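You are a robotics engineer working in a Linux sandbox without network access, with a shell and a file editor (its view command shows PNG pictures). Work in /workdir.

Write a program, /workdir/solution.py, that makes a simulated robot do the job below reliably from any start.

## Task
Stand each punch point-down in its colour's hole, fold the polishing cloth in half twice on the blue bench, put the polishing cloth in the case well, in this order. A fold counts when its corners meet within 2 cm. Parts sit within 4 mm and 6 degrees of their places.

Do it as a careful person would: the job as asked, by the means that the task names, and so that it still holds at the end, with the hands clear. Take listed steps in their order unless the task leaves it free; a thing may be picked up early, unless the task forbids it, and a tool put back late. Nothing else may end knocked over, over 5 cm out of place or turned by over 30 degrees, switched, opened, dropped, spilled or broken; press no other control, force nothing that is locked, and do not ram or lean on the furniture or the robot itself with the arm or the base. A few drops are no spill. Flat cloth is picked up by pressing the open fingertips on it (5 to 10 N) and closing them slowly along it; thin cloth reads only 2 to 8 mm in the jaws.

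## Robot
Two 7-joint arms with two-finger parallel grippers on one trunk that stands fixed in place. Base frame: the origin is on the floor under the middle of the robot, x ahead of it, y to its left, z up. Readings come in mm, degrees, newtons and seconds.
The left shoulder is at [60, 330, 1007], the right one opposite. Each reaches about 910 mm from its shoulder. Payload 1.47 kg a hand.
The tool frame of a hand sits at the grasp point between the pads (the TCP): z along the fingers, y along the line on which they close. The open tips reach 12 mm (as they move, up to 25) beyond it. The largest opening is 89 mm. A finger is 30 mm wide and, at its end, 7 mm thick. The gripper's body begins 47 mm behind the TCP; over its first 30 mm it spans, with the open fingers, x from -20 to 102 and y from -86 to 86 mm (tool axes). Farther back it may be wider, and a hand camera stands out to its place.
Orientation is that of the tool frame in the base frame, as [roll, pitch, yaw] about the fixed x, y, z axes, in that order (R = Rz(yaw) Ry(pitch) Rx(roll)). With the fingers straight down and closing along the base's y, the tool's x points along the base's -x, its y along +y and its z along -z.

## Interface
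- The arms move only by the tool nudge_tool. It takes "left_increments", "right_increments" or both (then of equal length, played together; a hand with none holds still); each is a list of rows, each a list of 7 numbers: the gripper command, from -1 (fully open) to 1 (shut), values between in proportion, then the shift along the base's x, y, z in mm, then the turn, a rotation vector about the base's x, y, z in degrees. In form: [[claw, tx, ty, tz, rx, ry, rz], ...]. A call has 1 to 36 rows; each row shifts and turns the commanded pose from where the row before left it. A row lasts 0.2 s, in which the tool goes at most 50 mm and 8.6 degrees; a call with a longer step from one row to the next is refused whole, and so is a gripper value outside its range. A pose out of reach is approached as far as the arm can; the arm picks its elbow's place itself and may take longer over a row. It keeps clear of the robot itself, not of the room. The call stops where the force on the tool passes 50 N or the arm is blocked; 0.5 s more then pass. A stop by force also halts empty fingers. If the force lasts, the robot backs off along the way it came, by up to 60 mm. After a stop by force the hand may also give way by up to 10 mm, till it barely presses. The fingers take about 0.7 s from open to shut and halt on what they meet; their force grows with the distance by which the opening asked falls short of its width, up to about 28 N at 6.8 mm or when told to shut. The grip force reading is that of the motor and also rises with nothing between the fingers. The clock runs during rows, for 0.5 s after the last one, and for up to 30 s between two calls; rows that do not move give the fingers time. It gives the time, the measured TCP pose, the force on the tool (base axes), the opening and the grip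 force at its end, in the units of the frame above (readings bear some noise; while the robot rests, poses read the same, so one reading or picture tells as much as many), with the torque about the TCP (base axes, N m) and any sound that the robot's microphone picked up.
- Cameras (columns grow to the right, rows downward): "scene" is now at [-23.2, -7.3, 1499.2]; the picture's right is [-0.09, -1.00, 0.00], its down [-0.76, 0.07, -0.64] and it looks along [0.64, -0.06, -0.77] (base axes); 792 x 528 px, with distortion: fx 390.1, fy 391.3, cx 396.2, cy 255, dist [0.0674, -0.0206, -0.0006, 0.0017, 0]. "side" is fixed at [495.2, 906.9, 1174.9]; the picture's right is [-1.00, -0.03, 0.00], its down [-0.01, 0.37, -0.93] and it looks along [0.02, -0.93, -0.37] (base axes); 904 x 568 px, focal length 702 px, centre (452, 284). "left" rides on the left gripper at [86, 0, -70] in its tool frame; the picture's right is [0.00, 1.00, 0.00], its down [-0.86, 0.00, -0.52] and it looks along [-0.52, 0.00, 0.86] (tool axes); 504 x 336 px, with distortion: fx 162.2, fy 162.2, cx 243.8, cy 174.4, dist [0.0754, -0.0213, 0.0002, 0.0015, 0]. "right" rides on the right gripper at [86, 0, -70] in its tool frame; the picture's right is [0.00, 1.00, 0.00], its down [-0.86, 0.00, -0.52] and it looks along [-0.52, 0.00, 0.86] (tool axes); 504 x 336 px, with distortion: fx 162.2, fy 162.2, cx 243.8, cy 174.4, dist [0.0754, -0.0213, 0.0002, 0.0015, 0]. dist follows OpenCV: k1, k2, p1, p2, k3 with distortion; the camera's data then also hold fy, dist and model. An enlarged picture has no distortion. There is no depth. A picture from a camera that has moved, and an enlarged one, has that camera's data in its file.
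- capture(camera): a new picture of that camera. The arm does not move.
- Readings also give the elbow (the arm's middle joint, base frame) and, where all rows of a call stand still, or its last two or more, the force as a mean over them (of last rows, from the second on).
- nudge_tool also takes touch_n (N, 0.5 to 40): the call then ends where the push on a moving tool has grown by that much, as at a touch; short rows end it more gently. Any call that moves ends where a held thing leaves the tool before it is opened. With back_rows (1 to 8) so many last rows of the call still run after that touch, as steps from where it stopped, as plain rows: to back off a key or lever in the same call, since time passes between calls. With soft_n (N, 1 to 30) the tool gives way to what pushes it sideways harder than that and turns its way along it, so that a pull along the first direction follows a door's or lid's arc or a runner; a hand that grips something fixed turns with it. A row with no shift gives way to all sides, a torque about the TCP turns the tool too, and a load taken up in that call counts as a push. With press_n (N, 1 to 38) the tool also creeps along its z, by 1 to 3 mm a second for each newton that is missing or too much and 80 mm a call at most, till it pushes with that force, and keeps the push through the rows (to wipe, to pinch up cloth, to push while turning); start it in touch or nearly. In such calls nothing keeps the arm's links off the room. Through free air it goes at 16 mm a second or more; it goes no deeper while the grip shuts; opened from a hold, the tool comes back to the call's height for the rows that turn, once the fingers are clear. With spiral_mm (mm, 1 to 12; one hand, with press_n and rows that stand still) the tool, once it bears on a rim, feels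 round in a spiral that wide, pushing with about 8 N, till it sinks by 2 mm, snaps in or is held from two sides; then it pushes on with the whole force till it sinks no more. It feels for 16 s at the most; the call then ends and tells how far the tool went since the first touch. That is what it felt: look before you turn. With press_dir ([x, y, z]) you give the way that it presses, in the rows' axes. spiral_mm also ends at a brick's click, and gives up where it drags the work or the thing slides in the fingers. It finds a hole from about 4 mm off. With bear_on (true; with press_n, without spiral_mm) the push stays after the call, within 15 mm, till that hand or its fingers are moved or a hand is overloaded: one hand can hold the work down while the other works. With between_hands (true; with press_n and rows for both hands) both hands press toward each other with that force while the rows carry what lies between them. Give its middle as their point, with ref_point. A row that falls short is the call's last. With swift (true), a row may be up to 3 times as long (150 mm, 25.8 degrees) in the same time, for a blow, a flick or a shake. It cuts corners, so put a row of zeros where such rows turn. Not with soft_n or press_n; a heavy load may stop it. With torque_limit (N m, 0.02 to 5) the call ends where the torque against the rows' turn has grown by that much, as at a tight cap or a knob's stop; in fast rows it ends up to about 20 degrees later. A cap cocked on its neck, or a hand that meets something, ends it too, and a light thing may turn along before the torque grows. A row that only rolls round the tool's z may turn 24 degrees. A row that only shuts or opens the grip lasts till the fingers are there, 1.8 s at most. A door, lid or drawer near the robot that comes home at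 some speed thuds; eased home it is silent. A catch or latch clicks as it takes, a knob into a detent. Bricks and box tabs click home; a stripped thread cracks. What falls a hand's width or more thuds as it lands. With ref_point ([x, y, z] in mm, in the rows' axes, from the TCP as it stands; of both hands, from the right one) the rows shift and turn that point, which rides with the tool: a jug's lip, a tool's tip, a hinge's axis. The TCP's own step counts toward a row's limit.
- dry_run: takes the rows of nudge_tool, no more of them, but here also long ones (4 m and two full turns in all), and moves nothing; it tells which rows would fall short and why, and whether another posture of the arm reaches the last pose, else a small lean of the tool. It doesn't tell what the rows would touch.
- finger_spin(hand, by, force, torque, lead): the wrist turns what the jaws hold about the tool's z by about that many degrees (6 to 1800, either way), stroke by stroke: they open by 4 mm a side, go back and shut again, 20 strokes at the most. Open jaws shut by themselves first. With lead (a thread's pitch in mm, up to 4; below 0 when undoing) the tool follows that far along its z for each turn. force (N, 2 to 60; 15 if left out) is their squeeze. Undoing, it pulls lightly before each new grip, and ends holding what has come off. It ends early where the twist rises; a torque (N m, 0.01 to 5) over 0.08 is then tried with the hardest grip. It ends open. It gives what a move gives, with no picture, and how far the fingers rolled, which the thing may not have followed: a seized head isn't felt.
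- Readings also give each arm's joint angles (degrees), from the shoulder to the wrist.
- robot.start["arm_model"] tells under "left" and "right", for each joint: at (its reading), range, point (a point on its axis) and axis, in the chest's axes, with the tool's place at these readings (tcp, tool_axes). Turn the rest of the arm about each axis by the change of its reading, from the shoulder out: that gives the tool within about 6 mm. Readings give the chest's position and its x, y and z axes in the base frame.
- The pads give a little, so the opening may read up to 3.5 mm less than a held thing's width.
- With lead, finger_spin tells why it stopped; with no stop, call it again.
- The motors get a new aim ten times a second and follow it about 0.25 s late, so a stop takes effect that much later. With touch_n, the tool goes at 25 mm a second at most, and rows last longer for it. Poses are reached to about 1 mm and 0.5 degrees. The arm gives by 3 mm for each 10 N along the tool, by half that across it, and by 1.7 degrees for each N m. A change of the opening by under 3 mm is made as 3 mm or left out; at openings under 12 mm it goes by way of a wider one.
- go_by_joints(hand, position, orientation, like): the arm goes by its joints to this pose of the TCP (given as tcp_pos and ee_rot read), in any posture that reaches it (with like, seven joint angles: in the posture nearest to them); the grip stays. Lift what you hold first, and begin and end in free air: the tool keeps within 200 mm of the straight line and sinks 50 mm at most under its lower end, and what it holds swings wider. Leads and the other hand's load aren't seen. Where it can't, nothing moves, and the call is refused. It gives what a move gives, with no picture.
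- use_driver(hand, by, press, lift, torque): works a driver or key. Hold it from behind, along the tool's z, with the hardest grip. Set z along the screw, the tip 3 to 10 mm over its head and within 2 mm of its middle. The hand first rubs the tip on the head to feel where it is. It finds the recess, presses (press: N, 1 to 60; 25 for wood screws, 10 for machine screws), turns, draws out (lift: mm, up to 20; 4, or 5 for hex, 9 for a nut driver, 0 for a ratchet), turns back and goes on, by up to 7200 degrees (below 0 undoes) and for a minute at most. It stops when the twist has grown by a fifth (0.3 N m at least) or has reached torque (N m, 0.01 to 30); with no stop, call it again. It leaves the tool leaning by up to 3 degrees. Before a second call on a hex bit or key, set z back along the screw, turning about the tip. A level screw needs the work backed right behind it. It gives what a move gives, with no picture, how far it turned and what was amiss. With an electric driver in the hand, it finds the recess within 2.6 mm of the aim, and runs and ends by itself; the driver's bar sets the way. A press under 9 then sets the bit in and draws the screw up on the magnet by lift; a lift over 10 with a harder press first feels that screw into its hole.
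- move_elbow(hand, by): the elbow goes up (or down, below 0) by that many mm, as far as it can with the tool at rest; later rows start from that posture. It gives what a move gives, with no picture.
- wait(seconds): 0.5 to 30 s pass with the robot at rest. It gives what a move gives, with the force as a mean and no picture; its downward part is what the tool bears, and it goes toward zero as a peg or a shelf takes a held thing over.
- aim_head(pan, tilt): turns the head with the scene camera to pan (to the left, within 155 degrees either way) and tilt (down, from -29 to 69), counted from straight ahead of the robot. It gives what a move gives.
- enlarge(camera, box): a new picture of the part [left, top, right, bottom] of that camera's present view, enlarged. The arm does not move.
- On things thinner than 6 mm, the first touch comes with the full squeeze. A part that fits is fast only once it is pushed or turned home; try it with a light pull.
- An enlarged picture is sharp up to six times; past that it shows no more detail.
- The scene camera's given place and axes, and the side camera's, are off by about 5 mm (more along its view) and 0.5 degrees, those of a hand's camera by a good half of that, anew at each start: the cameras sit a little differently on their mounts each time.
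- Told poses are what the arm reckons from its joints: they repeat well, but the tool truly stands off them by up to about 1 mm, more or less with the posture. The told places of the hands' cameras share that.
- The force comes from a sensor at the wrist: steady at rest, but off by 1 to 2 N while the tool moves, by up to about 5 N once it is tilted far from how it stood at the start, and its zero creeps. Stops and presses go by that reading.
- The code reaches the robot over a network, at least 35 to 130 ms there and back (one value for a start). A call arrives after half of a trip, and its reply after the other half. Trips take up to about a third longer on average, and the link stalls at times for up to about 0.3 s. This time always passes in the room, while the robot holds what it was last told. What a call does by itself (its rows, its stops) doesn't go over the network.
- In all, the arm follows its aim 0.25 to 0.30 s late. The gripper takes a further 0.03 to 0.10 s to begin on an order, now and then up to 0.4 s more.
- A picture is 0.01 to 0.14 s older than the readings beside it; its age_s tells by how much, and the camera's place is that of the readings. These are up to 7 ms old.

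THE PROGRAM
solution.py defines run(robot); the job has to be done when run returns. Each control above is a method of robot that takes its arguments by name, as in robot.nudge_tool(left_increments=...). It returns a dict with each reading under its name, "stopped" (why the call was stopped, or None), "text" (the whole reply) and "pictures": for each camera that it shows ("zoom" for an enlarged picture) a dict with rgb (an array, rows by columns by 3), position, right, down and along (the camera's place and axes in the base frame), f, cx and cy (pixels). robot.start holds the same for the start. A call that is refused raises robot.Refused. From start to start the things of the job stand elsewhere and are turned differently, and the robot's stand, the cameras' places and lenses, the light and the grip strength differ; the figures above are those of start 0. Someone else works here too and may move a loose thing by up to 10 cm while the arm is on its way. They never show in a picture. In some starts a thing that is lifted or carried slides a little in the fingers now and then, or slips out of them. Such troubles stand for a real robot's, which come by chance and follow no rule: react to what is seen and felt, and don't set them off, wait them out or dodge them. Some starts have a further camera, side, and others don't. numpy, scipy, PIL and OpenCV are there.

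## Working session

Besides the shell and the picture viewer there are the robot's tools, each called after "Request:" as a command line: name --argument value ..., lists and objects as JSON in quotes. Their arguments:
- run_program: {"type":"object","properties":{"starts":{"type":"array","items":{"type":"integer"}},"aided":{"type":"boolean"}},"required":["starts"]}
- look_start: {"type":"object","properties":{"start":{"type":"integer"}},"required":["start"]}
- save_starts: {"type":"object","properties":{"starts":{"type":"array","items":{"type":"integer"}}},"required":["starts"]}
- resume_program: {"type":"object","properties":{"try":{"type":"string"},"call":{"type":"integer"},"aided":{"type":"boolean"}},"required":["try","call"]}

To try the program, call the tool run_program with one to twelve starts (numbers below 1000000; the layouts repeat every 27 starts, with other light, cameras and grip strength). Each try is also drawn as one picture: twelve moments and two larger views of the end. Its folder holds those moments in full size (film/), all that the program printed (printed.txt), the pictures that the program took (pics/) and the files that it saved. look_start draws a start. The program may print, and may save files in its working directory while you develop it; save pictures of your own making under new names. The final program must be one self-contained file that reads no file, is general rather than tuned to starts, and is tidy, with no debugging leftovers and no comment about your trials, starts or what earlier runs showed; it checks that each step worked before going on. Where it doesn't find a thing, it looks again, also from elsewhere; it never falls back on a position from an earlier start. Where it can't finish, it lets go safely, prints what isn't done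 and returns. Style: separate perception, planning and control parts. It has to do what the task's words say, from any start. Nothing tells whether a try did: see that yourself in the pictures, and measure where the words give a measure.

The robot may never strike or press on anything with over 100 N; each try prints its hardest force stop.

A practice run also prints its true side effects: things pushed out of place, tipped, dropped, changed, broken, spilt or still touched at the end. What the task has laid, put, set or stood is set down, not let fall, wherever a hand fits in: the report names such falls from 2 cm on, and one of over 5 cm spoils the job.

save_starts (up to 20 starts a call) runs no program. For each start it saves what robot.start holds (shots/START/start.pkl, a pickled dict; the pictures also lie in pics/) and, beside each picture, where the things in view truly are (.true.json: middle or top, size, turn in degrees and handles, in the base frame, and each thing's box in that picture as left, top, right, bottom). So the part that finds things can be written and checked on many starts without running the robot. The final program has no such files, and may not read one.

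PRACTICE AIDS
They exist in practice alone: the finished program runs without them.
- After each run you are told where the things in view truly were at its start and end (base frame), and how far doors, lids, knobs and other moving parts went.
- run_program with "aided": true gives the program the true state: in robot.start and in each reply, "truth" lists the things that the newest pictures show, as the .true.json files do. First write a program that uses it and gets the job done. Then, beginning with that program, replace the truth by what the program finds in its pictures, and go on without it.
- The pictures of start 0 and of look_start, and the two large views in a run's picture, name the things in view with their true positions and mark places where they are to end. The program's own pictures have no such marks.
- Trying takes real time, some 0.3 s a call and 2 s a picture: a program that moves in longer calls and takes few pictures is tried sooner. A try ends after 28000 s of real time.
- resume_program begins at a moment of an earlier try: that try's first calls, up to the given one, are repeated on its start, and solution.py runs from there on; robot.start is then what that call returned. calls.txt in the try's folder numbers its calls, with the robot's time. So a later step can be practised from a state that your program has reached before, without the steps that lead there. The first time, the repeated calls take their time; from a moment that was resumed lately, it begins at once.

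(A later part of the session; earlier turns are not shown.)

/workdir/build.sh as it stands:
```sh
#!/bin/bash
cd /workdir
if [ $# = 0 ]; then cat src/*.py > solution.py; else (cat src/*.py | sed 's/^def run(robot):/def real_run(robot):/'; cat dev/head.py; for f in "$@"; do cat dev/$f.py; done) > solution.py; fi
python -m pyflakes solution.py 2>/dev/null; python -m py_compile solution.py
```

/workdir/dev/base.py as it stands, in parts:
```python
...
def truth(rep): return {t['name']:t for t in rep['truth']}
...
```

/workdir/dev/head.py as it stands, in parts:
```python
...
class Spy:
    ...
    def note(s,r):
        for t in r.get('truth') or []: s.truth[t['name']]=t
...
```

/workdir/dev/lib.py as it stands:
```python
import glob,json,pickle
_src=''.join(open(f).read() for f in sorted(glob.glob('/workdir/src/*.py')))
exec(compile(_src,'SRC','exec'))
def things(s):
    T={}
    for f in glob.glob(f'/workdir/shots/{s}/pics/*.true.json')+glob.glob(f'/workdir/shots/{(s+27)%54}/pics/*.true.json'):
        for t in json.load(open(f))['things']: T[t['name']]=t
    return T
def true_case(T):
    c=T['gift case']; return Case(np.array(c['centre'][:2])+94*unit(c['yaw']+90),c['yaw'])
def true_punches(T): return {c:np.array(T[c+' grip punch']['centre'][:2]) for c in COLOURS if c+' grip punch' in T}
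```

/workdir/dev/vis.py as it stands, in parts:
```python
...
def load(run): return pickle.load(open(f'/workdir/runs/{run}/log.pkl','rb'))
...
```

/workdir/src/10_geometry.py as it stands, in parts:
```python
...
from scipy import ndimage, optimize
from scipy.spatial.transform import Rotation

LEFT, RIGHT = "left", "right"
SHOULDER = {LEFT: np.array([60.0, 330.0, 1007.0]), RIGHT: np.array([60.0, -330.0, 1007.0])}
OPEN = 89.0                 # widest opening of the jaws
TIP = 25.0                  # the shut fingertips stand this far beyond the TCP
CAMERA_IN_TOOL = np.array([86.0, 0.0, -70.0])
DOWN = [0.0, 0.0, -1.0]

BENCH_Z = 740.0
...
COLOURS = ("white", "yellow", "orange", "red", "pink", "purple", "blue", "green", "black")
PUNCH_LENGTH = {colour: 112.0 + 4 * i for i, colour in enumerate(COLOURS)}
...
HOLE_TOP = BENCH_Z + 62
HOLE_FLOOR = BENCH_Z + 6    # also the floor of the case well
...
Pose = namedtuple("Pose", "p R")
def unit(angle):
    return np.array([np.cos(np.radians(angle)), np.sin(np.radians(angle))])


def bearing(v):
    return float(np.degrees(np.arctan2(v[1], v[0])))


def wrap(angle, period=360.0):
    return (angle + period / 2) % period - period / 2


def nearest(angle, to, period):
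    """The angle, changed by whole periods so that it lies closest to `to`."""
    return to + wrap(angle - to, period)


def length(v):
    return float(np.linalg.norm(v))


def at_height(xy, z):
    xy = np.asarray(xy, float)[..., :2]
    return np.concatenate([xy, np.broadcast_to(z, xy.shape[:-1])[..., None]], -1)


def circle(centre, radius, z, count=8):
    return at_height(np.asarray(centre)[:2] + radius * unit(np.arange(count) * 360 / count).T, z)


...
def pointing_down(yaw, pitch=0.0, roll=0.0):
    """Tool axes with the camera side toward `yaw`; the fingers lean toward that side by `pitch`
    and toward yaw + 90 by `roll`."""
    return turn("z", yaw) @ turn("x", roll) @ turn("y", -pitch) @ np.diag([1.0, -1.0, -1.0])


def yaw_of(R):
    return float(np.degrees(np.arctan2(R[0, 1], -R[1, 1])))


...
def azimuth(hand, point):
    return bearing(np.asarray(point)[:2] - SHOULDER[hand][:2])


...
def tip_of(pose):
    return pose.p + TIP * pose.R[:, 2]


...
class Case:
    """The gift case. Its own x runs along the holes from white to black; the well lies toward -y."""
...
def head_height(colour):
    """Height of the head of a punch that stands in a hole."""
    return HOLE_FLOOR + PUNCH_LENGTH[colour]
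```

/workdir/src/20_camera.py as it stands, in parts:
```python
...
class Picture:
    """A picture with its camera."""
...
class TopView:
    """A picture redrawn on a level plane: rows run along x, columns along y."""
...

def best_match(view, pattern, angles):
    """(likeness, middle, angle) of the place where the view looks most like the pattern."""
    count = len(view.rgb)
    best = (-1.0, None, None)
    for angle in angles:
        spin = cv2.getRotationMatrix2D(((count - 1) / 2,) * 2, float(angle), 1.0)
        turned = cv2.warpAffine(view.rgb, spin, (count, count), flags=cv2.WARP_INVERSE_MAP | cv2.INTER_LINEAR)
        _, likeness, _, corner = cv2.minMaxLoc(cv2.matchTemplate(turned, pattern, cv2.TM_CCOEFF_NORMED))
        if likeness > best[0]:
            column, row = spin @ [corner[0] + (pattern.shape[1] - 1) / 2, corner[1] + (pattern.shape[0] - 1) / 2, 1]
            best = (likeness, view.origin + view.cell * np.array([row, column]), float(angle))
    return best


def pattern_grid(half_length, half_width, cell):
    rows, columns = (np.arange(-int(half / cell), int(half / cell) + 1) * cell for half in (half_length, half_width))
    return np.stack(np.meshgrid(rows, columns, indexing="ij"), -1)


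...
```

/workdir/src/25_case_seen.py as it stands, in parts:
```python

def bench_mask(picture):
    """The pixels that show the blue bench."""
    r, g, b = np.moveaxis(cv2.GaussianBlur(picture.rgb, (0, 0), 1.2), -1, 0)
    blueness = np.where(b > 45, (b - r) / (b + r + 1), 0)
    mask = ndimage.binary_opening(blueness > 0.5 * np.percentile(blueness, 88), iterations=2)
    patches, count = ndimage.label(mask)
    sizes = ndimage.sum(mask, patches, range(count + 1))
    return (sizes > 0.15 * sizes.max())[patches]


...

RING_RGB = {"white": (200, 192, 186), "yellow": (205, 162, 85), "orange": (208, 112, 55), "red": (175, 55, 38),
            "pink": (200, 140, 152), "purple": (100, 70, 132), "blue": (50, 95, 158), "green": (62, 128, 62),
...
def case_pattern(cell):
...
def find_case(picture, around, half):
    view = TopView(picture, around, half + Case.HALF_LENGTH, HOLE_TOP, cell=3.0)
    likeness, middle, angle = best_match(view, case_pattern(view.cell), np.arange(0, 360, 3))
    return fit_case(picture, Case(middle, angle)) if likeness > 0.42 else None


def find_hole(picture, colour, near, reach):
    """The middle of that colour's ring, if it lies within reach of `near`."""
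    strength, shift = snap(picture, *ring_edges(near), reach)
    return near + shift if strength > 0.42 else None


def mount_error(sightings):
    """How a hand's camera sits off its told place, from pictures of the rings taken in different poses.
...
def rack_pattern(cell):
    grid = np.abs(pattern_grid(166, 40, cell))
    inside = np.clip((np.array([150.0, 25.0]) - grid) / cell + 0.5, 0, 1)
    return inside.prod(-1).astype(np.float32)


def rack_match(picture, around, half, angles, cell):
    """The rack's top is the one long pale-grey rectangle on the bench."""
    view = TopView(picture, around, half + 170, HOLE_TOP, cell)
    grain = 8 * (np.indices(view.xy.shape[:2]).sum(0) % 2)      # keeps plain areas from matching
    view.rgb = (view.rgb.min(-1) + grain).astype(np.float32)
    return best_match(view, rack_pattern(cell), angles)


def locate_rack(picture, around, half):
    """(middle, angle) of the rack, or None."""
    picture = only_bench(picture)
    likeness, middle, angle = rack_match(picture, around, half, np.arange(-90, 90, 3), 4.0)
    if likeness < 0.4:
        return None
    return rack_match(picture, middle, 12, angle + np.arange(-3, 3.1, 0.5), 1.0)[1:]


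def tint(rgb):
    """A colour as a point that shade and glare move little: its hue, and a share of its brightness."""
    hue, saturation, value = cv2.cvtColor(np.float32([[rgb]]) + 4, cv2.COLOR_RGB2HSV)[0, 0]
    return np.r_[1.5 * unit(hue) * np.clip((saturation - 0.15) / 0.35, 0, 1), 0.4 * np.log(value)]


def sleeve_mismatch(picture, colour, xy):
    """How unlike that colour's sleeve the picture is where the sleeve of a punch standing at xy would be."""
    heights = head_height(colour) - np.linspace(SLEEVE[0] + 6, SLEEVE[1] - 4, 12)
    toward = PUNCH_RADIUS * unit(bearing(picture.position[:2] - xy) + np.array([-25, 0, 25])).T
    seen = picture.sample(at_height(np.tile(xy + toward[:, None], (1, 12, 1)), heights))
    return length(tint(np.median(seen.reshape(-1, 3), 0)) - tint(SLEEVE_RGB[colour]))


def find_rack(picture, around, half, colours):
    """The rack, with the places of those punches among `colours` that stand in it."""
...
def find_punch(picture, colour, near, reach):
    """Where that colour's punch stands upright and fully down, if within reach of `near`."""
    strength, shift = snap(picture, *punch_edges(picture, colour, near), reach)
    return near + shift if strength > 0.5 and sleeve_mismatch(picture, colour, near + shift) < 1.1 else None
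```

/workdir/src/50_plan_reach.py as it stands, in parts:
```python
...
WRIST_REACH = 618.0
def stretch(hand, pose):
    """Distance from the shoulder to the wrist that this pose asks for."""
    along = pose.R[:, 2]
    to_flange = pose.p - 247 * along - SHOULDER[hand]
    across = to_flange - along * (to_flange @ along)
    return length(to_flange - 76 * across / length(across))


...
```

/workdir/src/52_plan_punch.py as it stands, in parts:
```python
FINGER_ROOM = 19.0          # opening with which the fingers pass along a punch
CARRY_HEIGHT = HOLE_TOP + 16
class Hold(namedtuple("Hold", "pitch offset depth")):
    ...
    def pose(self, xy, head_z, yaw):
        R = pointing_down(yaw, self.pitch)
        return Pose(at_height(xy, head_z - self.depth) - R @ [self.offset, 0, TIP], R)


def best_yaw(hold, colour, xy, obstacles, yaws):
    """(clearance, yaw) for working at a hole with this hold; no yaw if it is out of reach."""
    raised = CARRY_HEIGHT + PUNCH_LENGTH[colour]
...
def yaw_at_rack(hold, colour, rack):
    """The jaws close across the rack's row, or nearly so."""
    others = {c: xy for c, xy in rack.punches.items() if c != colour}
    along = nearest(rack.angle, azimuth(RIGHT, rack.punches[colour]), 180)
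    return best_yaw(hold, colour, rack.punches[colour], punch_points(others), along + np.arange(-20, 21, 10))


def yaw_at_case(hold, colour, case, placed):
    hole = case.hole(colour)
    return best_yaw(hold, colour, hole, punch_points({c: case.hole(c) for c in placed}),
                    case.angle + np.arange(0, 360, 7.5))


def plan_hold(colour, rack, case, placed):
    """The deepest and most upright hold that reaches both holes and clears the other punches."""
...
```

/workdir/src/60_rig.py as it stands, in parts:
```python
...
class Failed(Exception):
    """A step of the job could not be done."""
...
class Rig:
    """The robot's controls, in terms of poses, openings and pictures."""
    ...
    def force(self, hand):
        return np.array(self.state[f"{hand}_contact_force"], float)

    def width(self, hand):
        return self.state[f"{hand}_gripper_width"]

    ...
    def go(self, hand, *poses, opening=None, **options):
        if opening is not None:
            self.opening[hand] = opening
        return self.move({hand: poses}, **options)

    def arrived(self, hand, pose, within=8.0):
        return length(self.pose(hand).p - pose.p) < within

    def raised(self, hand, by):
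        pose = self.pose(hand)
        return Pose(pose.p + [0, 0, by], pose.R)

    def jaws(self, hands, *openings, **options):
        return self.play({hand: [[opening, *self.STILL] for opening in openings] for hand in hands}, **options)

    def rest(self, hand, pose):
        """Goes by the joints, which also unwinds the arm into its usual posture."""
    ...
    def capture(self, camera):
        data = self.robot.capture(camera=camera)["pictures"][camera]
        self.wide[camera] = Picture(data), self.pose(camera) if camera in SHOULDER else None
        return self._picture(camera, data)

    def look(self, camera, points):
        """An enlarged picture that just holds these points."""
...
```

View /workdir/v/a.png

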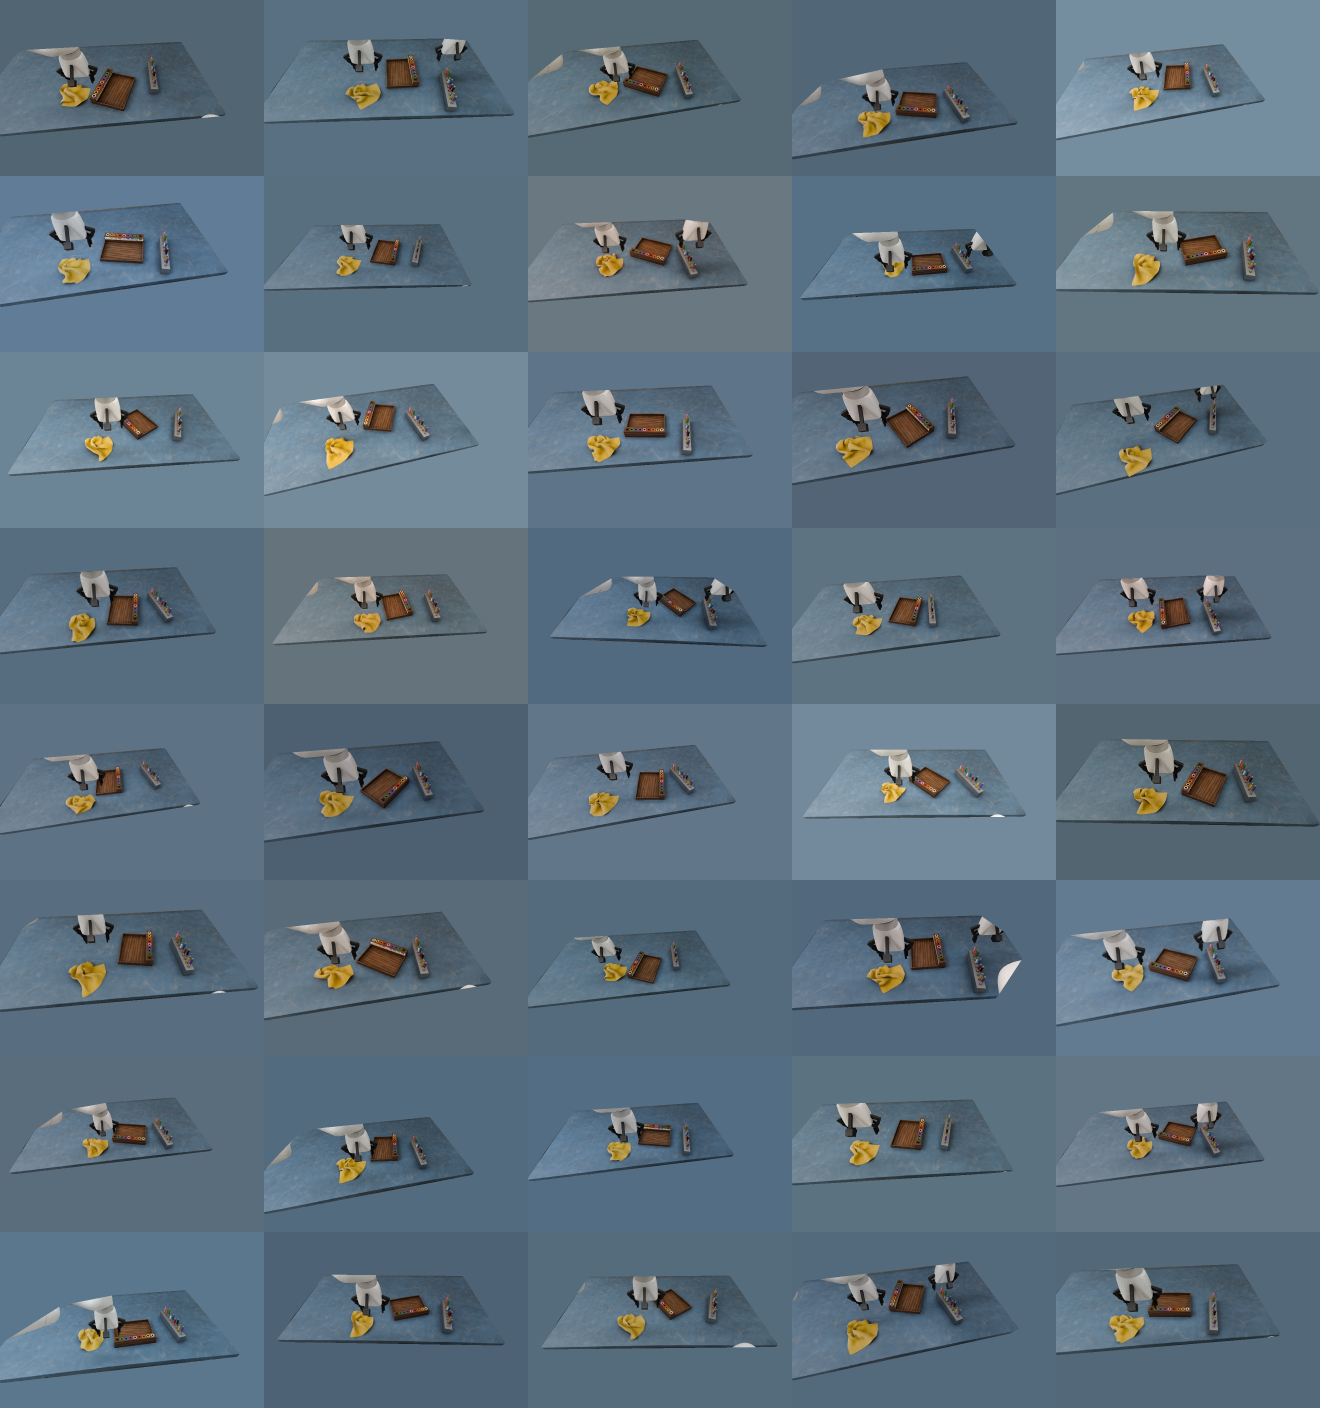

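```bash
cd /workdir; python - <<'E'
s=open('src/25_case_seen.py').read()
a=s.index('def bench_mask'); b=s.index('RING_RGB = ')
s=s[:a]+'''def unlike_bench(rgb):
    """0 on the blue bench, rising to 1 on grey and on warm colours."""
    r, _, b = np.moveaxis(cv2.GaussianBlur(rgb, (0, 0), 0.8), -1, 0)
    blueness = (b - r) / (b + r + 30)
    typical = np.percentile(blueness[b > 0], 80) if (b > 0).any() else 0
    return np.where(b > 0, np.clip((typical - blueness) / 0.18, 0, 1), 1).astype(np.float32)


'''+s[b:]
a=s.index('def rack_match'); b=s.index('def tint')
s=s[:a]+'''def locate_rack(picture, around, half):
    """(middle, angle) of the rack: the one long, narrow thing on the bench."""
    view = TopView(picture, around, half + 170, HOLE_TOP, 4.0)
    solid = cv2.morphologyEx(unlike_bench(view.rgb), cv2.MORPH_CLOSE, np.ones((5, 5)))
    narrow = cv2.morphologyEx(solid, cv2.MORPH_TOPHAT, cv2.getStructuringElement(cv2.MORPH_ELLIPSE, (29, 29)))
    fit, middle, angle = best_match(view, narrow, rack_pattern(view.cell), np.arange(-90, 90, 3), cv2.TM_CCOEFF)
    if fit < 0.3 * 300 * 50 / view.cell ** 2 / 2:
        return None
    view = TopView(picture, middle, 200, HOLE_TOP, 1.0)
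    return best_match(view, unlike_bench(view.rgb), rack_pattern(view.cell), angle + np.arange(-6, 6.1, 0.5),
                      cv2.TM_CCOEFF)[1:]


'''+s[b:]
s=s.replace("best_match(view, case_pattern(view.cell), np.arange(0, 360, 3))","best_match(view, view.rgb, case_pattern(view.cell), np.arange(0, 360, 3))")
open('src/25_case_seen.py','w').write(s)
s=open('src/20_camera.py').read()
a=s.index('def best_match'); b=s.index('def pattern_grid')
s=s[:a]+'''def best_match(view, image, pattern, angles, measure=cv2.TM_CCOEFF_NORMED):
    """(likeness, middle, angle) of the place where an image drawn on the view looks most like the pattern."""
    count = len(image)
    best = (-np.inf, None, None)
    for angle in angles:
        spin = cv2.getRotationMatrix2D(((count - 1) / 2,) * 2, float(angle), 1.0)
        turned = cv2.warpAffine(image, spin, (count, count), flags=cv2.WARP_INVERSE_MAP | cv2.INTER_LINEAR)
        _, likeness, _, corner = cv2.minMaxLoc(cv2.matchTemplate(turned, pattern, measure))
        if likeness > best[0]:
            column, row = spin @ [corner[0] + (pattern.shape[1] - 1) / 2, corner[1] + (pattern.shape[0] - 1) / 2, 1]
            best = (likeness, view.origin + view.cell * np.array([row, column]), float(angle))
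    return best


'''+s[b:]
open('src/20_camera.py','w').write(s)
E
cat > dev/t_scene.py <<'E'
from lib import *
import time
np.set_printoptions(precision=0,suppress=True,linewidth=200)
def test(p,T,around,half):
    P=true_punches(T); r=locate_rack(p,around,half)
    return 'None' if r is None else '%s %d'%(r[0]-P['blue'],wrap(r[1]-bearing(P['pink']-P['purple']),180))
for s in range(40):
    st=pickle.load(open(f'/workdir/shots/{s}/start.pkl','rb')); print(s,test(Picture(st['pictures']['scene']),things(s),[620,-100],420),end=' | ' if s%4<3 else '\n')
for r in sorted(glob.glob('/workdir/runs/006*')+glob.glob('/workdir/runs/022*')):
    s=int(r.split('start')[1]); T=things(s)
    print(s,[test(Picture(e['pic']),T,true_punches(T)['blue']+[30,30],100) for e in pickle.load(open(r+'/log.pkl','rb')) if e['tag'] in('all','scene','rack','rack0','rack1')])
E
cd dev; python t_scene.py
```

```text
0 [-17.  14.] 0 | 1 [-24.   9.] 0 | 2 [-3.  9.] 0 | 3 [-7.  7.] 0
4 [-3.  3.] 1 | 5 [-5. -7.] 0 | 6 [2. 7.] 0 | 7 [-1. -1.] 0
8 [481. -32.] 79 | 9 [-2.  6.] 1 | 10 [7. 5.] 1 | 11 [ 5. 10.] 0
12 [-1.  3.] 0 | 13 [ 318. -336.] 14 | 14 [-4.  7.] 0 | 15 [-2. -2.] 0
16 [3. 4.] 0 | 17 [8. 6.] 0 | 18 [-6.  2.] 0 | 19 [-2.  1.] 1
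20 [0. 3.] 0 | 21 [-6.  0.] 0 | 22 [ 321. -347.] -18 | 23 [11. 13.] 0
24 [-0.  4.] 0 | 25 [-3.  2.] 0 | 26 [-6. 17.] 1 | 27 [-5.  9.] 0
28 [-35.  13.] 0 | 29 [ 312. -358.] 0 | 30 [ 13. -12.] 0 | 31 [3. 6.] 1
32 [-9.  6.] 0 | 33 [ 3. -0.] 0 | 34 [ 1. -3.] 1 | 35 [482. -32.] 81
36 [-9.  9.] 1 | 37 [-1. -0.] 1 | 38 [7. 9.] 0 | 39 [8. 9.] 0
0 ['[1. 1.] 0', '[ 1. -3.] 0', '[-17.  15.] 0']
10 ['[1. 2.] 0', '[ 4. -2.] 0', '[6. 5.] 1']
16 ['[0. 2.] 0', '[ 5. -1.] 0', '[4. 4.] 0']
2 ['[ 0. -2.] 0', '[ 4. -2.] 0', '[-2.  9.] 1']
20 ['[-3. -0.] 0', '[-0.  3.] 0', '[0. 3.] 0']
26 ['[-0.  0.] 0', '[1. 1.] 0', '[-7. 18.] 1']
7 ['[-2. -1.] 0', '[-0.  0.] 0', '[ 1. -0.] 0']
8 ['[ 2. -0.] 0', '[-2. -4.] 0', '[-1. -4.] 0']
0 ['[-17.  14.] 0', '[-16.  13.] 0', '[-1.  3.] 0', '[-1.  2.] 0']
20 ['[0. 3.] 0', '[1. 1.] 0', '[-2. -1.] 0', '[ 0. -2.] 0']
5 ['[-4. -7.] 0', '[-4. -8.] 0', '[2. 4.] 0', '[2. 3.] 0']
```

```bash
cd /workdir; python - <<'E'
s=open('src/25_case_seen.py').read()
s=s.replace('''    fit, middle, angle = best_match(view, narrow,''','''    narrow[np.linalg.norm(view.xy - around, axis=-1) > half + 150] = 0
    fit, middle, angle = best_match(view, narrow,''').replace("sleeve_mismatch(picture, colour, near + shift) < 1.1","sleeve_mismatch(picture, colour, near + shift) < 1.6")
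open('src/25_case_seen.py','w').write(s)
s=open('src/10_geometry.py').read()
s=s.replace("from scipy.spatial.transform","from scipy.sparse.csgraph import dijkstra\nfrom scipy.spatial.transform")
s=s.replace("CAMERA_IN_TOOL = np.array([86.0, 0.0, -70.0])\n","CAMERA_IN_TOOL = np.array([86.0, 0.0, -70.0])\nCAMERA_AXIS = np.array([-0.517, 0.0, 0.856])\n")
open('src/10_geometry.py','w').write(s)
E
cat >> src/50_plan_reach.py <<'E'


def viewpoint(hand, target, distance, yaw, pitch):
    """A pose whose camera looks at the target from that distance, drawn in toward the arm if need be."""
    R = pointing_down(yaw, pitch)
    pose = Pose(np.asarray(target, float) - R @ (distance * CAMERA_AXIS + CAMERA_IN_TOOL), R)
    inward = -at_height(unit(azimuth(hand, pose.p)), 0)
    for _ in range(40):
        if stretch(hand, pose) < WRIST_REACH - 10:
            break
        pose = Pose(pose.p + 10 * inward, R)
    return pose
E
cat >> src/52_plan_punch.py <<'E'


def carry_route(start, goal, rows, standing):
    """Waypoints that take a hanging punch round the standing ones. `rows` holds (middle, angle) of
    the rack's and the case's row of holes."""
    nodes = [start, goal]
    for end, (middle, angle) in zip((start, goal), rows):
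        nodes += [end + side * 45 * unit(angle + 90) for side in (-1, 1)]
        nodes += [middle + along * unit(angle) + across * unit(angle + 90)
                  for along, across in product((-170, 170), (-45, 45))]
    farthest = max(length(end - SHOULDER[RIGHT][:2]) for end in (start, goal)) + 20
    nodes = np.array([node for node in nodes if length(node - SHOULDER[RIGHT][:2]) < farthest])
    cost = np.zeros((len(nodes),) * 2)
    for i, k in combinations(range(len(nodes)), 2):
        line = np.linspace(nodes[i], nodes[k], 80)
        gap = min((np.linalg.norm(line - xy, axis=1).min() for xy in standing), default=np.inf)
        cost[i, k] = length(nodes[i] - nodes[k]) + 20 + 200 * max(0, 29 - gap)
    previous = dijkstra(cost, directed=False, indices=1, return_predecessors=True)[1]
    route = [previous[0]]
    while route[-1] != 1:
        route.append(previous[route[-1]])
    return nodes[route]
E
cat > src/62_bench.py <<'E'


PARK = {LEFT: Pose(np.array([330.0, 560.0, 1100.0]), pointing_down(20)),
        RIGHT: Pose(np.array([330.0, -560.0, 1100.0]), pointing_down(-20))}
WORK_AREA = np.array([620.0, -120.0])
TRAVEL_HEIGHT = BENCH_Z + 185       # the fingertips pass over everything at this height


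class Bench:
    """What is known about the things on the bench, and the looks that keep it up to date."""

    def __init__(self, rig):
        self.rig = rig
        self.case = None
        self.rack = None
        self.placed = []

    def travel(self, hand, *poses, **options):
        """Up to the travel height, across, and down to the first pose."""
        def aloft(pose):
            return Pose(pose.p + [0, 0, max(0.0, TRAVEL_HEIGHT - tip_of(pose)[2])], pose.R)

        ways = [aloft(self.rig.pose(hand)), aloft(poses[0]), *poses]
        ways = [pose for pose, before in zip(ways, [self.rig.pose(hand)] + ways)
                if length(pose.p - before.p) > 0.5 or pose is poses[-1]]
        return self.rig.go(hand, *ways, **options)

    def overviews(self, hand):
        """Wide pictures of the bench from one place after another."""
        self.rig.rest(hand, PARK[hand])
        yield self.rig.capture("scene")
        side = 1 if hand == LEFT else -1
        for y in (150, 400, -50):
            target = np.array([620, side * y, BENCH_Z])
            self.travel(hand, viewpoint(hand, target, 450, azimuth(hand, target), 30), opening=OPEN)
            yield self.rig.capture(hand)

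    def search(self, hand, find, confirm, what):
        """Looks for a thing from afar until a close look confirms the place."""
        for picture in self.overviews(hand):
            guess = find(picture)
            found = None if guess is None else confirm(guess)
            if found is not None:
                return found
        raise Failed(f"the {what} is nowhere to be seen")

    def view_case(self, hand, case, swivel=0.0, pitch=30.0, margin=30.0):
        """(picture, case) from a close look at the rings near where they are thought to be, or None."""
        self.travel(hand, viewpoint(hand, at_height(case.middle, HOLE_TOP), 270,
                                    azimuth(hand, case.middle) + swivel, pitch))
        picture = self.rig.look(hand, np.r_[circle(case.hole(COLOURS[0]), margin, HOLE_TOP),
                                            circle(case.hole(COLOURS[-1]), margin, HOLE_TOP)])
        found = find_case(picture, case.middle, margin + 20)
        return None if found is None else (picture, found)

    def locate_case(self, hand):
        seen = self.case and self.view_case(hand, self.case, margin=110)
        self.case = (seen or self.search(hand, lambda picture: find_case(picture, WORK_AREA, 380),
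                                         lambda guess: self.view_case(hand, guess, margin=60), "case"))[1]

    def calibrate(self, hand):
        """Measures how the hand's camera sits on its mount, from three looks at the rings."""
        for _ in range(3):
            sightings = [self.view_case(hand, self.case, swivel, pitch)
                         for swivel, pitch in ((-80, 0), (0, 30), (80, 0))]
            if all(sightings) and np.ptp([case.middle for _, case in sightings], axis=0).max() < 15:
                error, self.case = mount_error(sightings)
                self.rig.mount_error[hand] += error
                note("mount", hand, error)
                return
            self.locate_case(hand)

    def view_rack(self, middle, angle, margin=30.0):
        """The rack and its punches from a close look at its side, or None."""
        wanted = [colour for colour in COLOURS if colour not in self.placed]
        target = at_height(middle, HOLE_TOP + 35)
        self.travel(RIGHT, viewpoint(RIGHT, target, 290, nearest(angle, azimuth(RIGHT, middle), 180) + 90, 0),
                    opening=OPEN)
        rack = find_rack(self.rig.look(RIGHT, circle(middle, 140 + margin, target[2])), middle, margin + 20, wanted)
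        return rack if rack and rack.punches else None

    def locate_rack(self):
        seen = self.rack and self.view_rack(self.rack.middle, self.rack.angle, margin=110)
        self.rack = seen or self.search(RIGHT, lambda picture: locate_rack(picture, WORK_AREA - [0, 100], 330),
                                        lambda guess: self.view_rack(*guess, margin=50), "rack")
        note("rack", self.rack.middle, self.rack.angle, len(self.rack.punches))
E
cat > src/70_punches.py <<'E'


class PunchJob:
    """Moves the punches from the rack into their holes, longest first, with the right hand."""

    APPROACH_OPENING = 30.0

    def __init__(self, rig, bench):
        self.rig, self.bench = rig, bench

    def do(self):
        self.bench.locate_rack()
        for colour in sorted(COLOURS, key=PUNCH_LENGTH.get, reverse=True):
            for _ in range(5):
                if self.transfer(colour):
                    self.bench.placed.append(colour)
                    break
                self.bench.locate_rack()
            else:
                raise Failed(f"the {colour} punch does not stand in its hole")

    def holding(self):
        return 7 < self.rig.width(RIGHT) < 16

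    def transfer(self, colour):
        bench = self.bench
        if colour not in bench.rack.punches:
            return False
        hold = plan_hold(colour, bench.rack, bench.case, bench.placed)
        if hold is None:
            raise Failed(f"the {colour} punch or its hole is out of reach")
        note(colour, hold)
        return self.pick(colour, hold) and self.place(colour, hold)

    def see_punch(self, colour, xy, reach):
        points = np.r_[circle(xy, 16 + reach, head_height(colour)), circle(xy, 16 + reach, HOLE_TOP)]
        return find_punch(self.rig.look(RIGHT, points), colour, xy, reach)

    def pick(self, colour, hold):
        rig, rack, top = self.rig, self.bench.rack, head_height(colour)
        yaw = yaw_at_rack(hold, colour, rack)[1]
        self.bench.travel(RIGHT, hold.pose(rack.punches[colour], top + hold.depth + 15, yaw),
                          opening=self.APPROACH_OPENING)
        xy = self.see_punch(colour, rack.punches[colour], 7)
        note(" hover", None if xy is None else xy - rack.punches[colour])
        if xy is None:
            return False
        grasp = hold.pose(xy, top, yaw)
        rig.go(RIGHT, hold.pose(xy, top + hold.depth + 5, yaw), grasp, touch_n=8)
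        if not rig.arrived(RIGHT, grasp, 3):
            return False
        rig.jaws([RIGHT], 0)
        if not self.holding():
            rig.jaws([RIGHT], FINGER_ROOM)
            return False
        rig.go(RIGHT, hold.pose(xy, CARRY_HEIGHT + PUNCH_LENGTH[colour], yaw), step=25)
        return self.holding()

    def place(self, colour, hold):
        rig, bench, top = self.rig, self.bench, head_height(colour)
        carried = CARRY_HEIGHT + PUNCH_LENGTH[colour]
        for _ in range(4):
            case = bench.case
            yaw = yaw_at_case(hold, colour, case, bench.placed)[1]
            standing = [xy for c, xy in bench.rack.punches.items() if c != colour and c not in bench.placed]
            standing += [case.hole(c) for c in bench.placed]
            route = carry_route(hold.axis(rig.pose(RIGHT)), case.hole(colour),
                                [bench.rack[:2], (case.middle, case.angle)], standing)
            yaws = [yaw_of(rig.pose(RIGHT).R)] * (len(route) > 2) + [yaw] * len(route)
            rig.go(RIGHT, *[hold.pose(xy, carried, y) for xy, y in zip(route, yaws)], step=35)
            if not self.holding():
                return False
            hole = find_hole(rig.look(RIGHT, circle(route[-1], 32, HOLE_TOP)), colour, route[-1], 9)
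            note(" over", len(route), None if hole is None else hole - route[-1], colour)
            if hole is None:
                rig.go(RIGHT, rig.raised(RIGHT, 20))
                bench.locate_case(RIGHT)
            elif self.insert(hold, hole, top, yaw):
                rig.jaws([RIGHT], FINGER_ROOM)
                rig.go(RIGHT, hold.pose(hole, top + hold.depth + 25, yaw), step=30)
                bench.case = Case(case.middle + hole - route[-1], case.angle)
                seen = self.see_punch(colour, hole, 5)
                note(" done", None if seen is None else seen - hole, colour)
                return seen is not None
            else:
                rig.go(RIGHT, hold.pose(hole, carried, yaw), step=25)
        return False

    def insert(self, hold, xy, top, yaw):
        """Lowers the punch by feel until it stands on the floor of the hole."""
        rig = self.rig
        seated = hold.pose(xy, top, yaw)
        rig.go(RIGHT, hold.pose(xy, top + HOLE_TOP - HOLE_FLOOR + 10, yaw))
        free, aim = rig.force(RIGHT), seated.p - [0, 0, 3]
        for attempt in range(5):
            before = rig.pose(RIGHT).p[2]
            touched = rig.go(RIGHT, Pose(aim, seated.R), touch_n=7)
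            above, push = rig.pose(RIGHT).p[2] - seated.p[2], rig.force(RIGHT) - free
            note(" insert", round(above, 1), push)
            stuck = before - rig.pose(RIGHT).p[2] < 2
            if not self.holding():
                return False
            if not touched or above < 4 or (stuck and above < 22):
                return True
            if stuck:
                rig.go(RIGHT, rig.raised(RIGHT, 2))
                rig.jaws([RIGHT], 0, 0, press_n=8, press_dir=DOWN, spiral_mm=4 + 2 * attempt)
                note(" spiral", rig.state["text"][:300])
                aim[:2] = rig.pose(RIGHT).p[:2]
            else:
                aim[:2] += np.clip(0.3 * push[:2], -1.5, 1.5)
        return False
E
python - <<'E'
s=open('/workdir/src/52_plan_punch.py').read()
s=s.replace('''R @ [self.offset, 0, TIP], R)
''','''R @ [self.offset, 0, TIP], R)

    def axis(self, pose):
        return (pose.p + pose.R @ [self.offset, 0, TIP])[:2]
''')
open('/workdir/src/52_plan_punch.py','w').write(s)
s=open('/workdir/dev/head.py').read()
s+='''def note(*a):
    out=[]
    for x in a:
        if isinstance(x,str) and x in COLOURS and x+' grip punch' in S.truth and a[0]==' over':
            t=S.truth[x+' grip punch']; out.append('true foot %s tilt %s'%(t['foot_top_z'][0],t['tilt']))
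        elif isinstance(x,np.ndarray): out.append(str(x.round(1).tolist()))
        elif isinstance(x,float): out.append('%.1f'%x)
        else: out.append(str(x))
    print('#%d %.0f'%(S.n,S.last['time_s']),*out)
'''
open('/workdir/dev/head.py','w').write(s)
E
cat > dev/p2.py <<'E'
def trial(S):
    rig=Rig(S); bench=Bench(rig)
    rig.rest(LEFT,PARK[LEFT]); bench.locate_case(RIGHT); bench.calibrate(RIGHT)
    try: PunchJob(rig,bench).do()
    except Failed as e: print('FAILED',e)
    rig.rest(RIGHT,PARK[RIGHT]); rig.capture('scene')
E
sed -i 's/things(s),\[620,-100\],420)/things(s),np.array([620,-220]),330)/' dev/t_scene.py; (cd dev; python t_scene.py | head -10); ./build.sh p2
```

```text
0 [-16.  14.] 0 | 1 [-24.   9.] 0 | 2 [-2. 10.] 0 | 3 [-6.  7.] 0
4 [-2.  3.] 1 | 5 [-5. -7.] 0 | 6 [2. 7.] 0 | 7 [-0. -0.] 0
8 [-1. -4.] 0 | 9 [-1.  6.] 1 | 10 [7. 4.] 1 | 11 [ 5. 10.] 0
12 [-34.   9.] 0 | 13 [1. 2.] 0 | 14 [-4.  7.] 0 | 15 [-3. -2.] 0
16 [4. 4.] 0 | 17 [8. 6.] 0 | 18 [-6.  2.] 0 | 19 [-3.  2.] 1
20 [0. 4.] 0 | 21 [-7. -0.] 0 | 22 [11. -2.] 0 | 23 [11. 13.] 0
24 [-1.  4.] 0 | 25 [-2.  2.] 0 | 26 [-6. 17.] 1 | 27 [-5.  9.] 0
28 [-35.  13.] 0 | 29 [-9. -0.] 0 | 30 [ 13. -12.] 0 | 31 [3. 7.] 1
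32 [ 49. 157.] 0 | 33 [ 3. -0.] 0 | 34 [ 1. -3.] 1 | 35 [ -1. -13.] 0
36 [-8.  9.] 1 | 37 [-1. -0.] 1 | 38 [6. 9.] 0 | 39 [9. 8.] 0
```

Request:
run_program --starts '[5,11,47]' --aided true

```text
start 5: the program ran to its end; ended at 60 s after 40 calls; force stops 0; side effects: none; picture: runs/023_start5/film.png
truly, at the start (base frame, mm): gift case middle [673.0, -53.0, 771.0], turned -103.0 degrees; white grip punch middle [599.0, -333.0, 802.0], turned -103.0 degrees; yellow grip punch middle [478.0, -305.0, 804.0], turned -103.0 degrees; orange grip punch middle [659.0, -347.0, 806.0], turned -103.0 degrees; red grip punch middle [539.0, -319.0, 808.0], turned -103.0 degrees; pink grip punch middle [690.0, -354.0, 810.0], turned -103.0 degrees; purple grip punch middle [448.0, -298.0, 812.0], turned -103.0 degrees; blue grip punch middle [569.0, -326.0, 814.0], turned -103.0 degrees; green grip punch middle [629.0, -340.0, 816.0], turned -103.0 degrees; black grip punch middle [508.0, -312.0, 818.0], turned -103.0 degrees; polishing cloth middle [555.0, 295.0, 756.0], its own corners [[577.0, 334.0, 741.0], [636.0, 249.0, 757.0], [625.0, 195.0, 741.0], [484.0, 318.0, 742.0]], 35% lying open; blue bench top [805.0, 100.0, 740.0], turned -90.0 degrees; case well top [655.0, -49.0, 746.0], turned -103.0 degrees
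truly, at the end (base frame, mm): gift case middle [673.0, -53.0, 771.0], turned -103.0 degrees; white grip punch middle [599.0, -333.0, 802.0], turned -103.0 degrees; yellow grip punch middle [478.0, -305.0, 804.0], turned -103.0 degrees; orange grip punch middle [659.0, -347.0, 806.0], turned -103.0 degrees; red grip punch middle [539.0, -319.0, 808.0], turned -103.0 degrees; pink grip punch middle [690.0, -354.0, 810.0], turned -103.0 degrees; purple grip punch middle [448.0, -298.0, 812.0], turned -103.0 degrees; blue grip punch middle [569.0, -326.0, 814.0], turned -103.0 degrees; green grip punch middle [629.0, -340.0, 816.0], turned -103.0 degrees; black grip punch middle [737.0, -195.0, 818.0], turned -91.0 degrees; polishing cloth middle [555.0, 295.0, 756.0], its own corners [[577.0, 334.0, 741.0], [636.0, 249.0, 757.0], [625.0, 195.0, 741.0], [484.0, 318.0, 742.0]], 35% lying open; blue bench top [805.0, 100.0, 740.0], turned -90.0 degrees; case well top [655.0, -49.0, 746.0], turned -103.0 degrees
#12 23 mount right [1.6, 1.0, 3.1, -0.0, 0.4, 0.2]
#16 31 rack [575.6, -325.8] -13.0 4
#16 31 black Hold(pitch=10, offset=0, depth=34)
#18 34  hover [-2.9, -3.2]
#23 42  over 2 [-0.8, -0.2] true foot 817.0 tilt 0
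#25 46  insert 0.1 [-1.2, -0.7, 4.9]
#28 49  done [0.2, 0.0] black
#30 52 rack [576.0, -326.4] -13.0 3
#32 53 rack [576.5, -326.0] -13.0 3
#34 54 rack [577.1, -325.8] -13.0 3
#36 56 rack [576.4, -326.2] -13.0 1
#38 57 rack [577.0, -325.9] -13.0 3
FAILED the green punch does not stand in its hole
sim 60.2 real 105 calls 40

start 11: the program ran to its end; ended at 211 s after 126 calls; force stops 0; side effects: none; picture: runs/023_start11/film.png
truly, at the start (base frame, mm): gift case middle [682.0, -45.0, 771.0], turned -19.0 degrees; white grip punch middle [537.0, -319.0, 802.0], turned -79.0 degrees; yellow grip punch middle [415.0, -343.0, 804.0], turned -79.0 degrees; orange grip punch middle [598.0, -307.0, 806.0], turned -79.0 degrees; red grip punch middle [476.0, -331.0, 808.0], turned -79.0 degrees; pink grip punch middle [628.0, -300.0, 810.0], turned -79.0 degrees; purple grip punch middle [385.0, -350.0, 812.0], turned -79.0 degrees; blue grip punch middle [507.0, -325.0, 814.0], turned -79.0 degrees; green grip punch middle [567.0, -313.0, 816.0], turned -79.0 degrees; black grip punch middle [446.0, -337.0, 818.0], turned -79.0 degrees; polishing cloth middle [444.0, 318.0, 754.0], its own corners [[483.0, 384.0, 741.0], [532.0, 310.0, 741.0], [490.0, 206.0, 741.0], [294.0, 366.0, 741.0]], 42% lying open; blue bench top [655.0, 50.0, 740.0], turned -90.0 degrees; case well top [676.0, -63.0, 746.0], turned -19.0 degrees
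truly, at the end (base frame, mm): gift case middle [682.0, -45.0, 771.0], turned -19.0 degrees; white grip punch middle [595.0, 84.0, 802.0], turned -87.0 degrees; yellow grip punch middle [625.0, 74.0, 804.0], turned -79.0 degrees; orange grip punch middle [654.0, 64.0, 806.0], turned -87.0 degrees; red grip punch middle [684.0, 54.0, 808.0], turned -87.0 degrees; pink grip punch middle [713.0, 44.0, 810.0], turned -87.0 degrees; purple grip punch middle [742.0, 34.0, 812.0], turned -76.0 degrees; blue grip punch middle [771.0, 24.0, 814.0], turned -94.0 degrees; green grip punch middle [801.0, 14.0, 816.0], turned -68.0 degrees; black grip punch middle [830.0, 4.0, 818.0], turned -64.0 degrees; polishing cloth middle [444.0, 318.0, 754.0], its own corners [[483.0, 384.0, 741.0], [532.0, 310.0, 741.0], [490.0, 206.0, 741.0], [294.0, 366.0, 741.0]], 42% lying open; blue bench top [655.0, 50.0, 740.0], turned -90.0 degrees; case well top [676.0, -63.0, 746.0], turned -19.0 degrees; tempering block middle [507.0, -325.0, 771.0], turned 11.0 degrees
#12 25 mount right [-1.4, -1.7, -4.3, 0.3, -0.1, 0.4]
#16 33 rack [505.7, -322.0] 11.5 9
#16 33 black Hold(pitch=40, offset=-6, depth=34)
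#18 37  hover [0.2, -1.2]
#23 46  over 2 [0.7, 0.5] true foot 819.0 tilt 0
#25 51  insert -0.4 [0.3, -1.7, 2.8]
#28 53  done [-0.1, -0.6] black
#28 53 green Hold(pitch=35, offset=-6, depth=34)
#30 57  hover [0.4, -0.8]
#35 66  over 2 [-0.1, -0.1] true foot 818.0 tilt 1
#37 71  insert -0.8 [-0.6, -0.5, 4.3]
#40 73  done [0.5, -0.4] green
#40 73 blue Hold(pitch=35, offset=-11, depth=34)
#42 77  hover [0.9, -1.0]
#47 85  over 2 [-0.4, -1.3] true foot 818.0 tilt 0
#49 90  insert -1.1 [1.8, 0.0, 3.0]
#52 92  done [0.0, 0.6] blue
#52 92 purple Hold(pitch=25, offset=0, depth=34)
#54 95  hover [0.2, -1.9]
#59 104  over 2 [-0.1, 1.0] true foot 818.0 tilt 0
#61 108  insert -0.6 [-2.3, -2.9, 3.6]
#64 111  done [0.3, 0.0] purple
#64 111 pink Hold(pitch=20, offset=0, depth=34)
#66 115  hover [0.0, 0.0]
#71 124  over 1 [0.3, -0.3] true foot 819.0 tilt 1
#73 129  insert -0.8 [-0.1, -0.2, 1.3]
#76 132  done [-0.6, 0.2] pink
#76 132 red Hold(pitch=15, offset=0, depth=34)
#78 135  hover [0.1, -1.0]
#83 144  over 1 [-0.4, -0.3] true foot 818.0 tilt 1
#85 149  insert -1.0 [-1.2, -0.8, 3.5]
#88 151  done [0.3, -0.2] red
#88 151 orange Hold(pitch=10, offset=0, depth=34)
#90 154  hover [-0.1, -0.2]
#95 164  over 1 [-0.5, -0.3] true foot 818.0 tilt 1
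#97 168  insert 0.1 [-0.9, -0.6, 4.0]
#100 171  done [-0.2, 0.4] orange
#100 171 yellow Hold(pitch=5, offset=0, depth=34)
#102 175  hover [0.0, -1.1]
#107 184  over 1 [-0.2, -0.1] true foot 818.0 tilt 1
#109 189  insert -0.7 [-2.1, -1.2, 4.2]
#112 191  done [0.5, -0.4] yellow
#112 191 white Hold(pitch=5, offset=0, depth=34)
#114 194  hover [0.1, -0.7]
#119 202  over 1 [0.2, 0.6] true foot 818.0 tilt 0
#121 207  insert -0.9 [-0.9, -1.0, 3.7]
#124 209  done [-0.9, -1.0] white
sim 211.3 real 401 calls 126

start 47: the program ran to its end; ended at 193 s after 126 calls; force stops 0; side effects: none; picture: runs/023_start47/film.png
truly, at the start (base frame, mm): gift case middle [682.0, 99.0, 771.0], turned 179.0 degrees; white grip punch middle [699.0, -288.0, 802.0], turned -74.0 degrees; yellow grip punch middle [580.0, -322.0, 804.0], turned -74.0 degrees; orange grip punch middle [759.0, -271.0, 806.0], turned -74.0 degrees; red grip punch middle [640.0, -305.0, 808.0], turned -74.0 degrees; pink grip punch middle [789.0, -262.0, 810.0], turned -74.0 degrees; purple grip punch middle [550.0, -331.0, 812.0], turned -74.0 degrees; blue grip punch middle [670.0, -296.0, 814.0], turned -74.0 degrees; green grip punch middle [729.0, -279.0, 816.0], turned -74.0 degrees; black grip punch middle [610.0, -314.0, 818.0], turned -74.0 degrees; polishing cloth middle [476.0, 339.0, 757.0], its own corners [[487.0, 404.0, 741.0], [545.0, 340.0, 775.0], [561.0, 266.0, 741.0], [382.0, 345.0, 741.0]], 34% lying open; blue bench top [755.0, 150.0, 740.0], turned -90.0 degrees; case well top [682.0, 118.0, 746.0], turned 179.0 degrees
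truly, at the end (base frame, mm): gift case middle [682.0, 99.0, 771.0], turned 179.0 degrees; white grip punch middle [804.0, 3.0, 802.0], turned -91.0 degrees; yellow grip punch middle [774.0, 3.0, 804.0], turned -91.0 degrees; orange grip punch middle [742.0, 4.0, 806.0], turned -91.0 degrees; red grip punch middle [712.0, 4.0, 808.0], turned -84.0 degrees; pink grip punch middle [681.0, 5.0, 810.0], turned -91.0 degrees; purple grip punch middle [649.0, 6.0, 812.0], turned -65.0 degrees; blue grip punch middle [618.0, 6.0, 814.0], turned -59.0 degrees; green grip punch middle [588.0, 7.0, 816.0], turned -74.0 degrees; black grip punch middle [556.0, 7.0, 818.0], turned -43.0 degrees; polishing cloth middle [476.0, 339.0, 757.0], its own corners [[487.0, 404.0, 741.0], [545.0, 340.0, 775.0], [561.0, 266.0, 741.0], [382.0, 345.0, 741.0]], 34% lying open; blue bench top [755.0, 150.0, 740.0], turned -90.0 degrees; case well top [682.0, 118.0, 746.0], turned 179.0 degrees
#12 23 mount right [-1.0, -1.3, 4.0, -0.0, -0.1, 0.2]
#16 31 rack [669.7, -296.2] 16.0 9
#16 31 black Hold(pitch=0, offset=0, depth=34)
#18 35  hover [-0.1, -0.2]
#23 43  over 1 [-0.7, -0.9] true foot 817.0 tilt 0
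#25 47  insert -0.5 [-0.2, -1.3, 4.3]
#28 49  done [0.4, -0.5] black
#28 49 green Hold(pitch=5, offset=0, depth=34)
#30 52  hover [-0.7, -0.6]
#35 60  over 1 [0.0, -0.1] true foot 818.0 tilt 0
#37 64  insert -0.2 [0.2, -0.1, 3.3]
#40 66  done [0.2, -0.1] green
#40 66 blue Hold(pitch=0, offset=0, depth=34)
#42 69  hover [-0.4, -0.5]
#47 76  over 1 [-0.1, 0.6] true foot 819.0 tilt 0
#49 80  insert -0.3 [-1.3, -0.7, 4.6]
#52 83  done [-0.2, -0.5] blue
#52 83 purple Hold(pitch=5, offset=0, depth=34)
#54 86  hover [1.0, -0.9]
#59 95  over 2 [0.1, -0.3] true foot 818.0 tilt 1
#61 99  insert 0.2 [-0.7, -0.5, 4.3]
#64 102  done [-0.1, 0.1] purple
#64 102 pink Hold(pitch=15, offset=0, depth=34)
#66 106  hover [-0.1, 0.3]
#71 114  over 1 [-0.3, 1.0] true foot 818.0 tilt 0
#73 118  insert -0.1 [-2.1, -1.1, 4.5]
#76 121  done [1.2, -1.0] pink
#76 121 red Hold(pitch=15, offset=-6, depth=34)
#78 124  hover [0.9, -0.4]
#83 131  over 1 [0.8, -0.4] true foot 817.0 tilt 1
#85 135  insert 0.6 [-1.2, -0.4, 3.8]
#88 138  done [0.0, -0.5] red
#88 138 orange Hold(pitch=25, offset=0, depth=34)
#90 140  hover [0.2, 0.0]
#95 148  over 1 [-0.1, -0.4] true foot 820.0 tilt 0
#97 152  insert -2.7 [-0.1, 0.1, 0.6]
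#100 154  done [0.5, 0.0] orange
#100 154 yellow Hold(pitch=30, offset=-6, depth=34)
#102 157  hover [1.7, -0.6]
#107 165  over 2 [0.6, 0.0] true foot 820.0 tilt 0
#109 169  insert -1.4 [-0.2, 0.3, 2.4]
#112 172  done [-0.2, 0.1] yellow
#112 172 white Hold(pitch=35, offset=0, depth=23)
#114 175  hover [1.4, -0.5]
#119 183  over 1 [-0.8, 0.3] true foot 819.0 tilt 0
#121 187  insert 2.6 [1.1, 0.6, 5.2]
#124 191  done [0.8, -0.2] white
sim 193.0 real 364 calls 126
```

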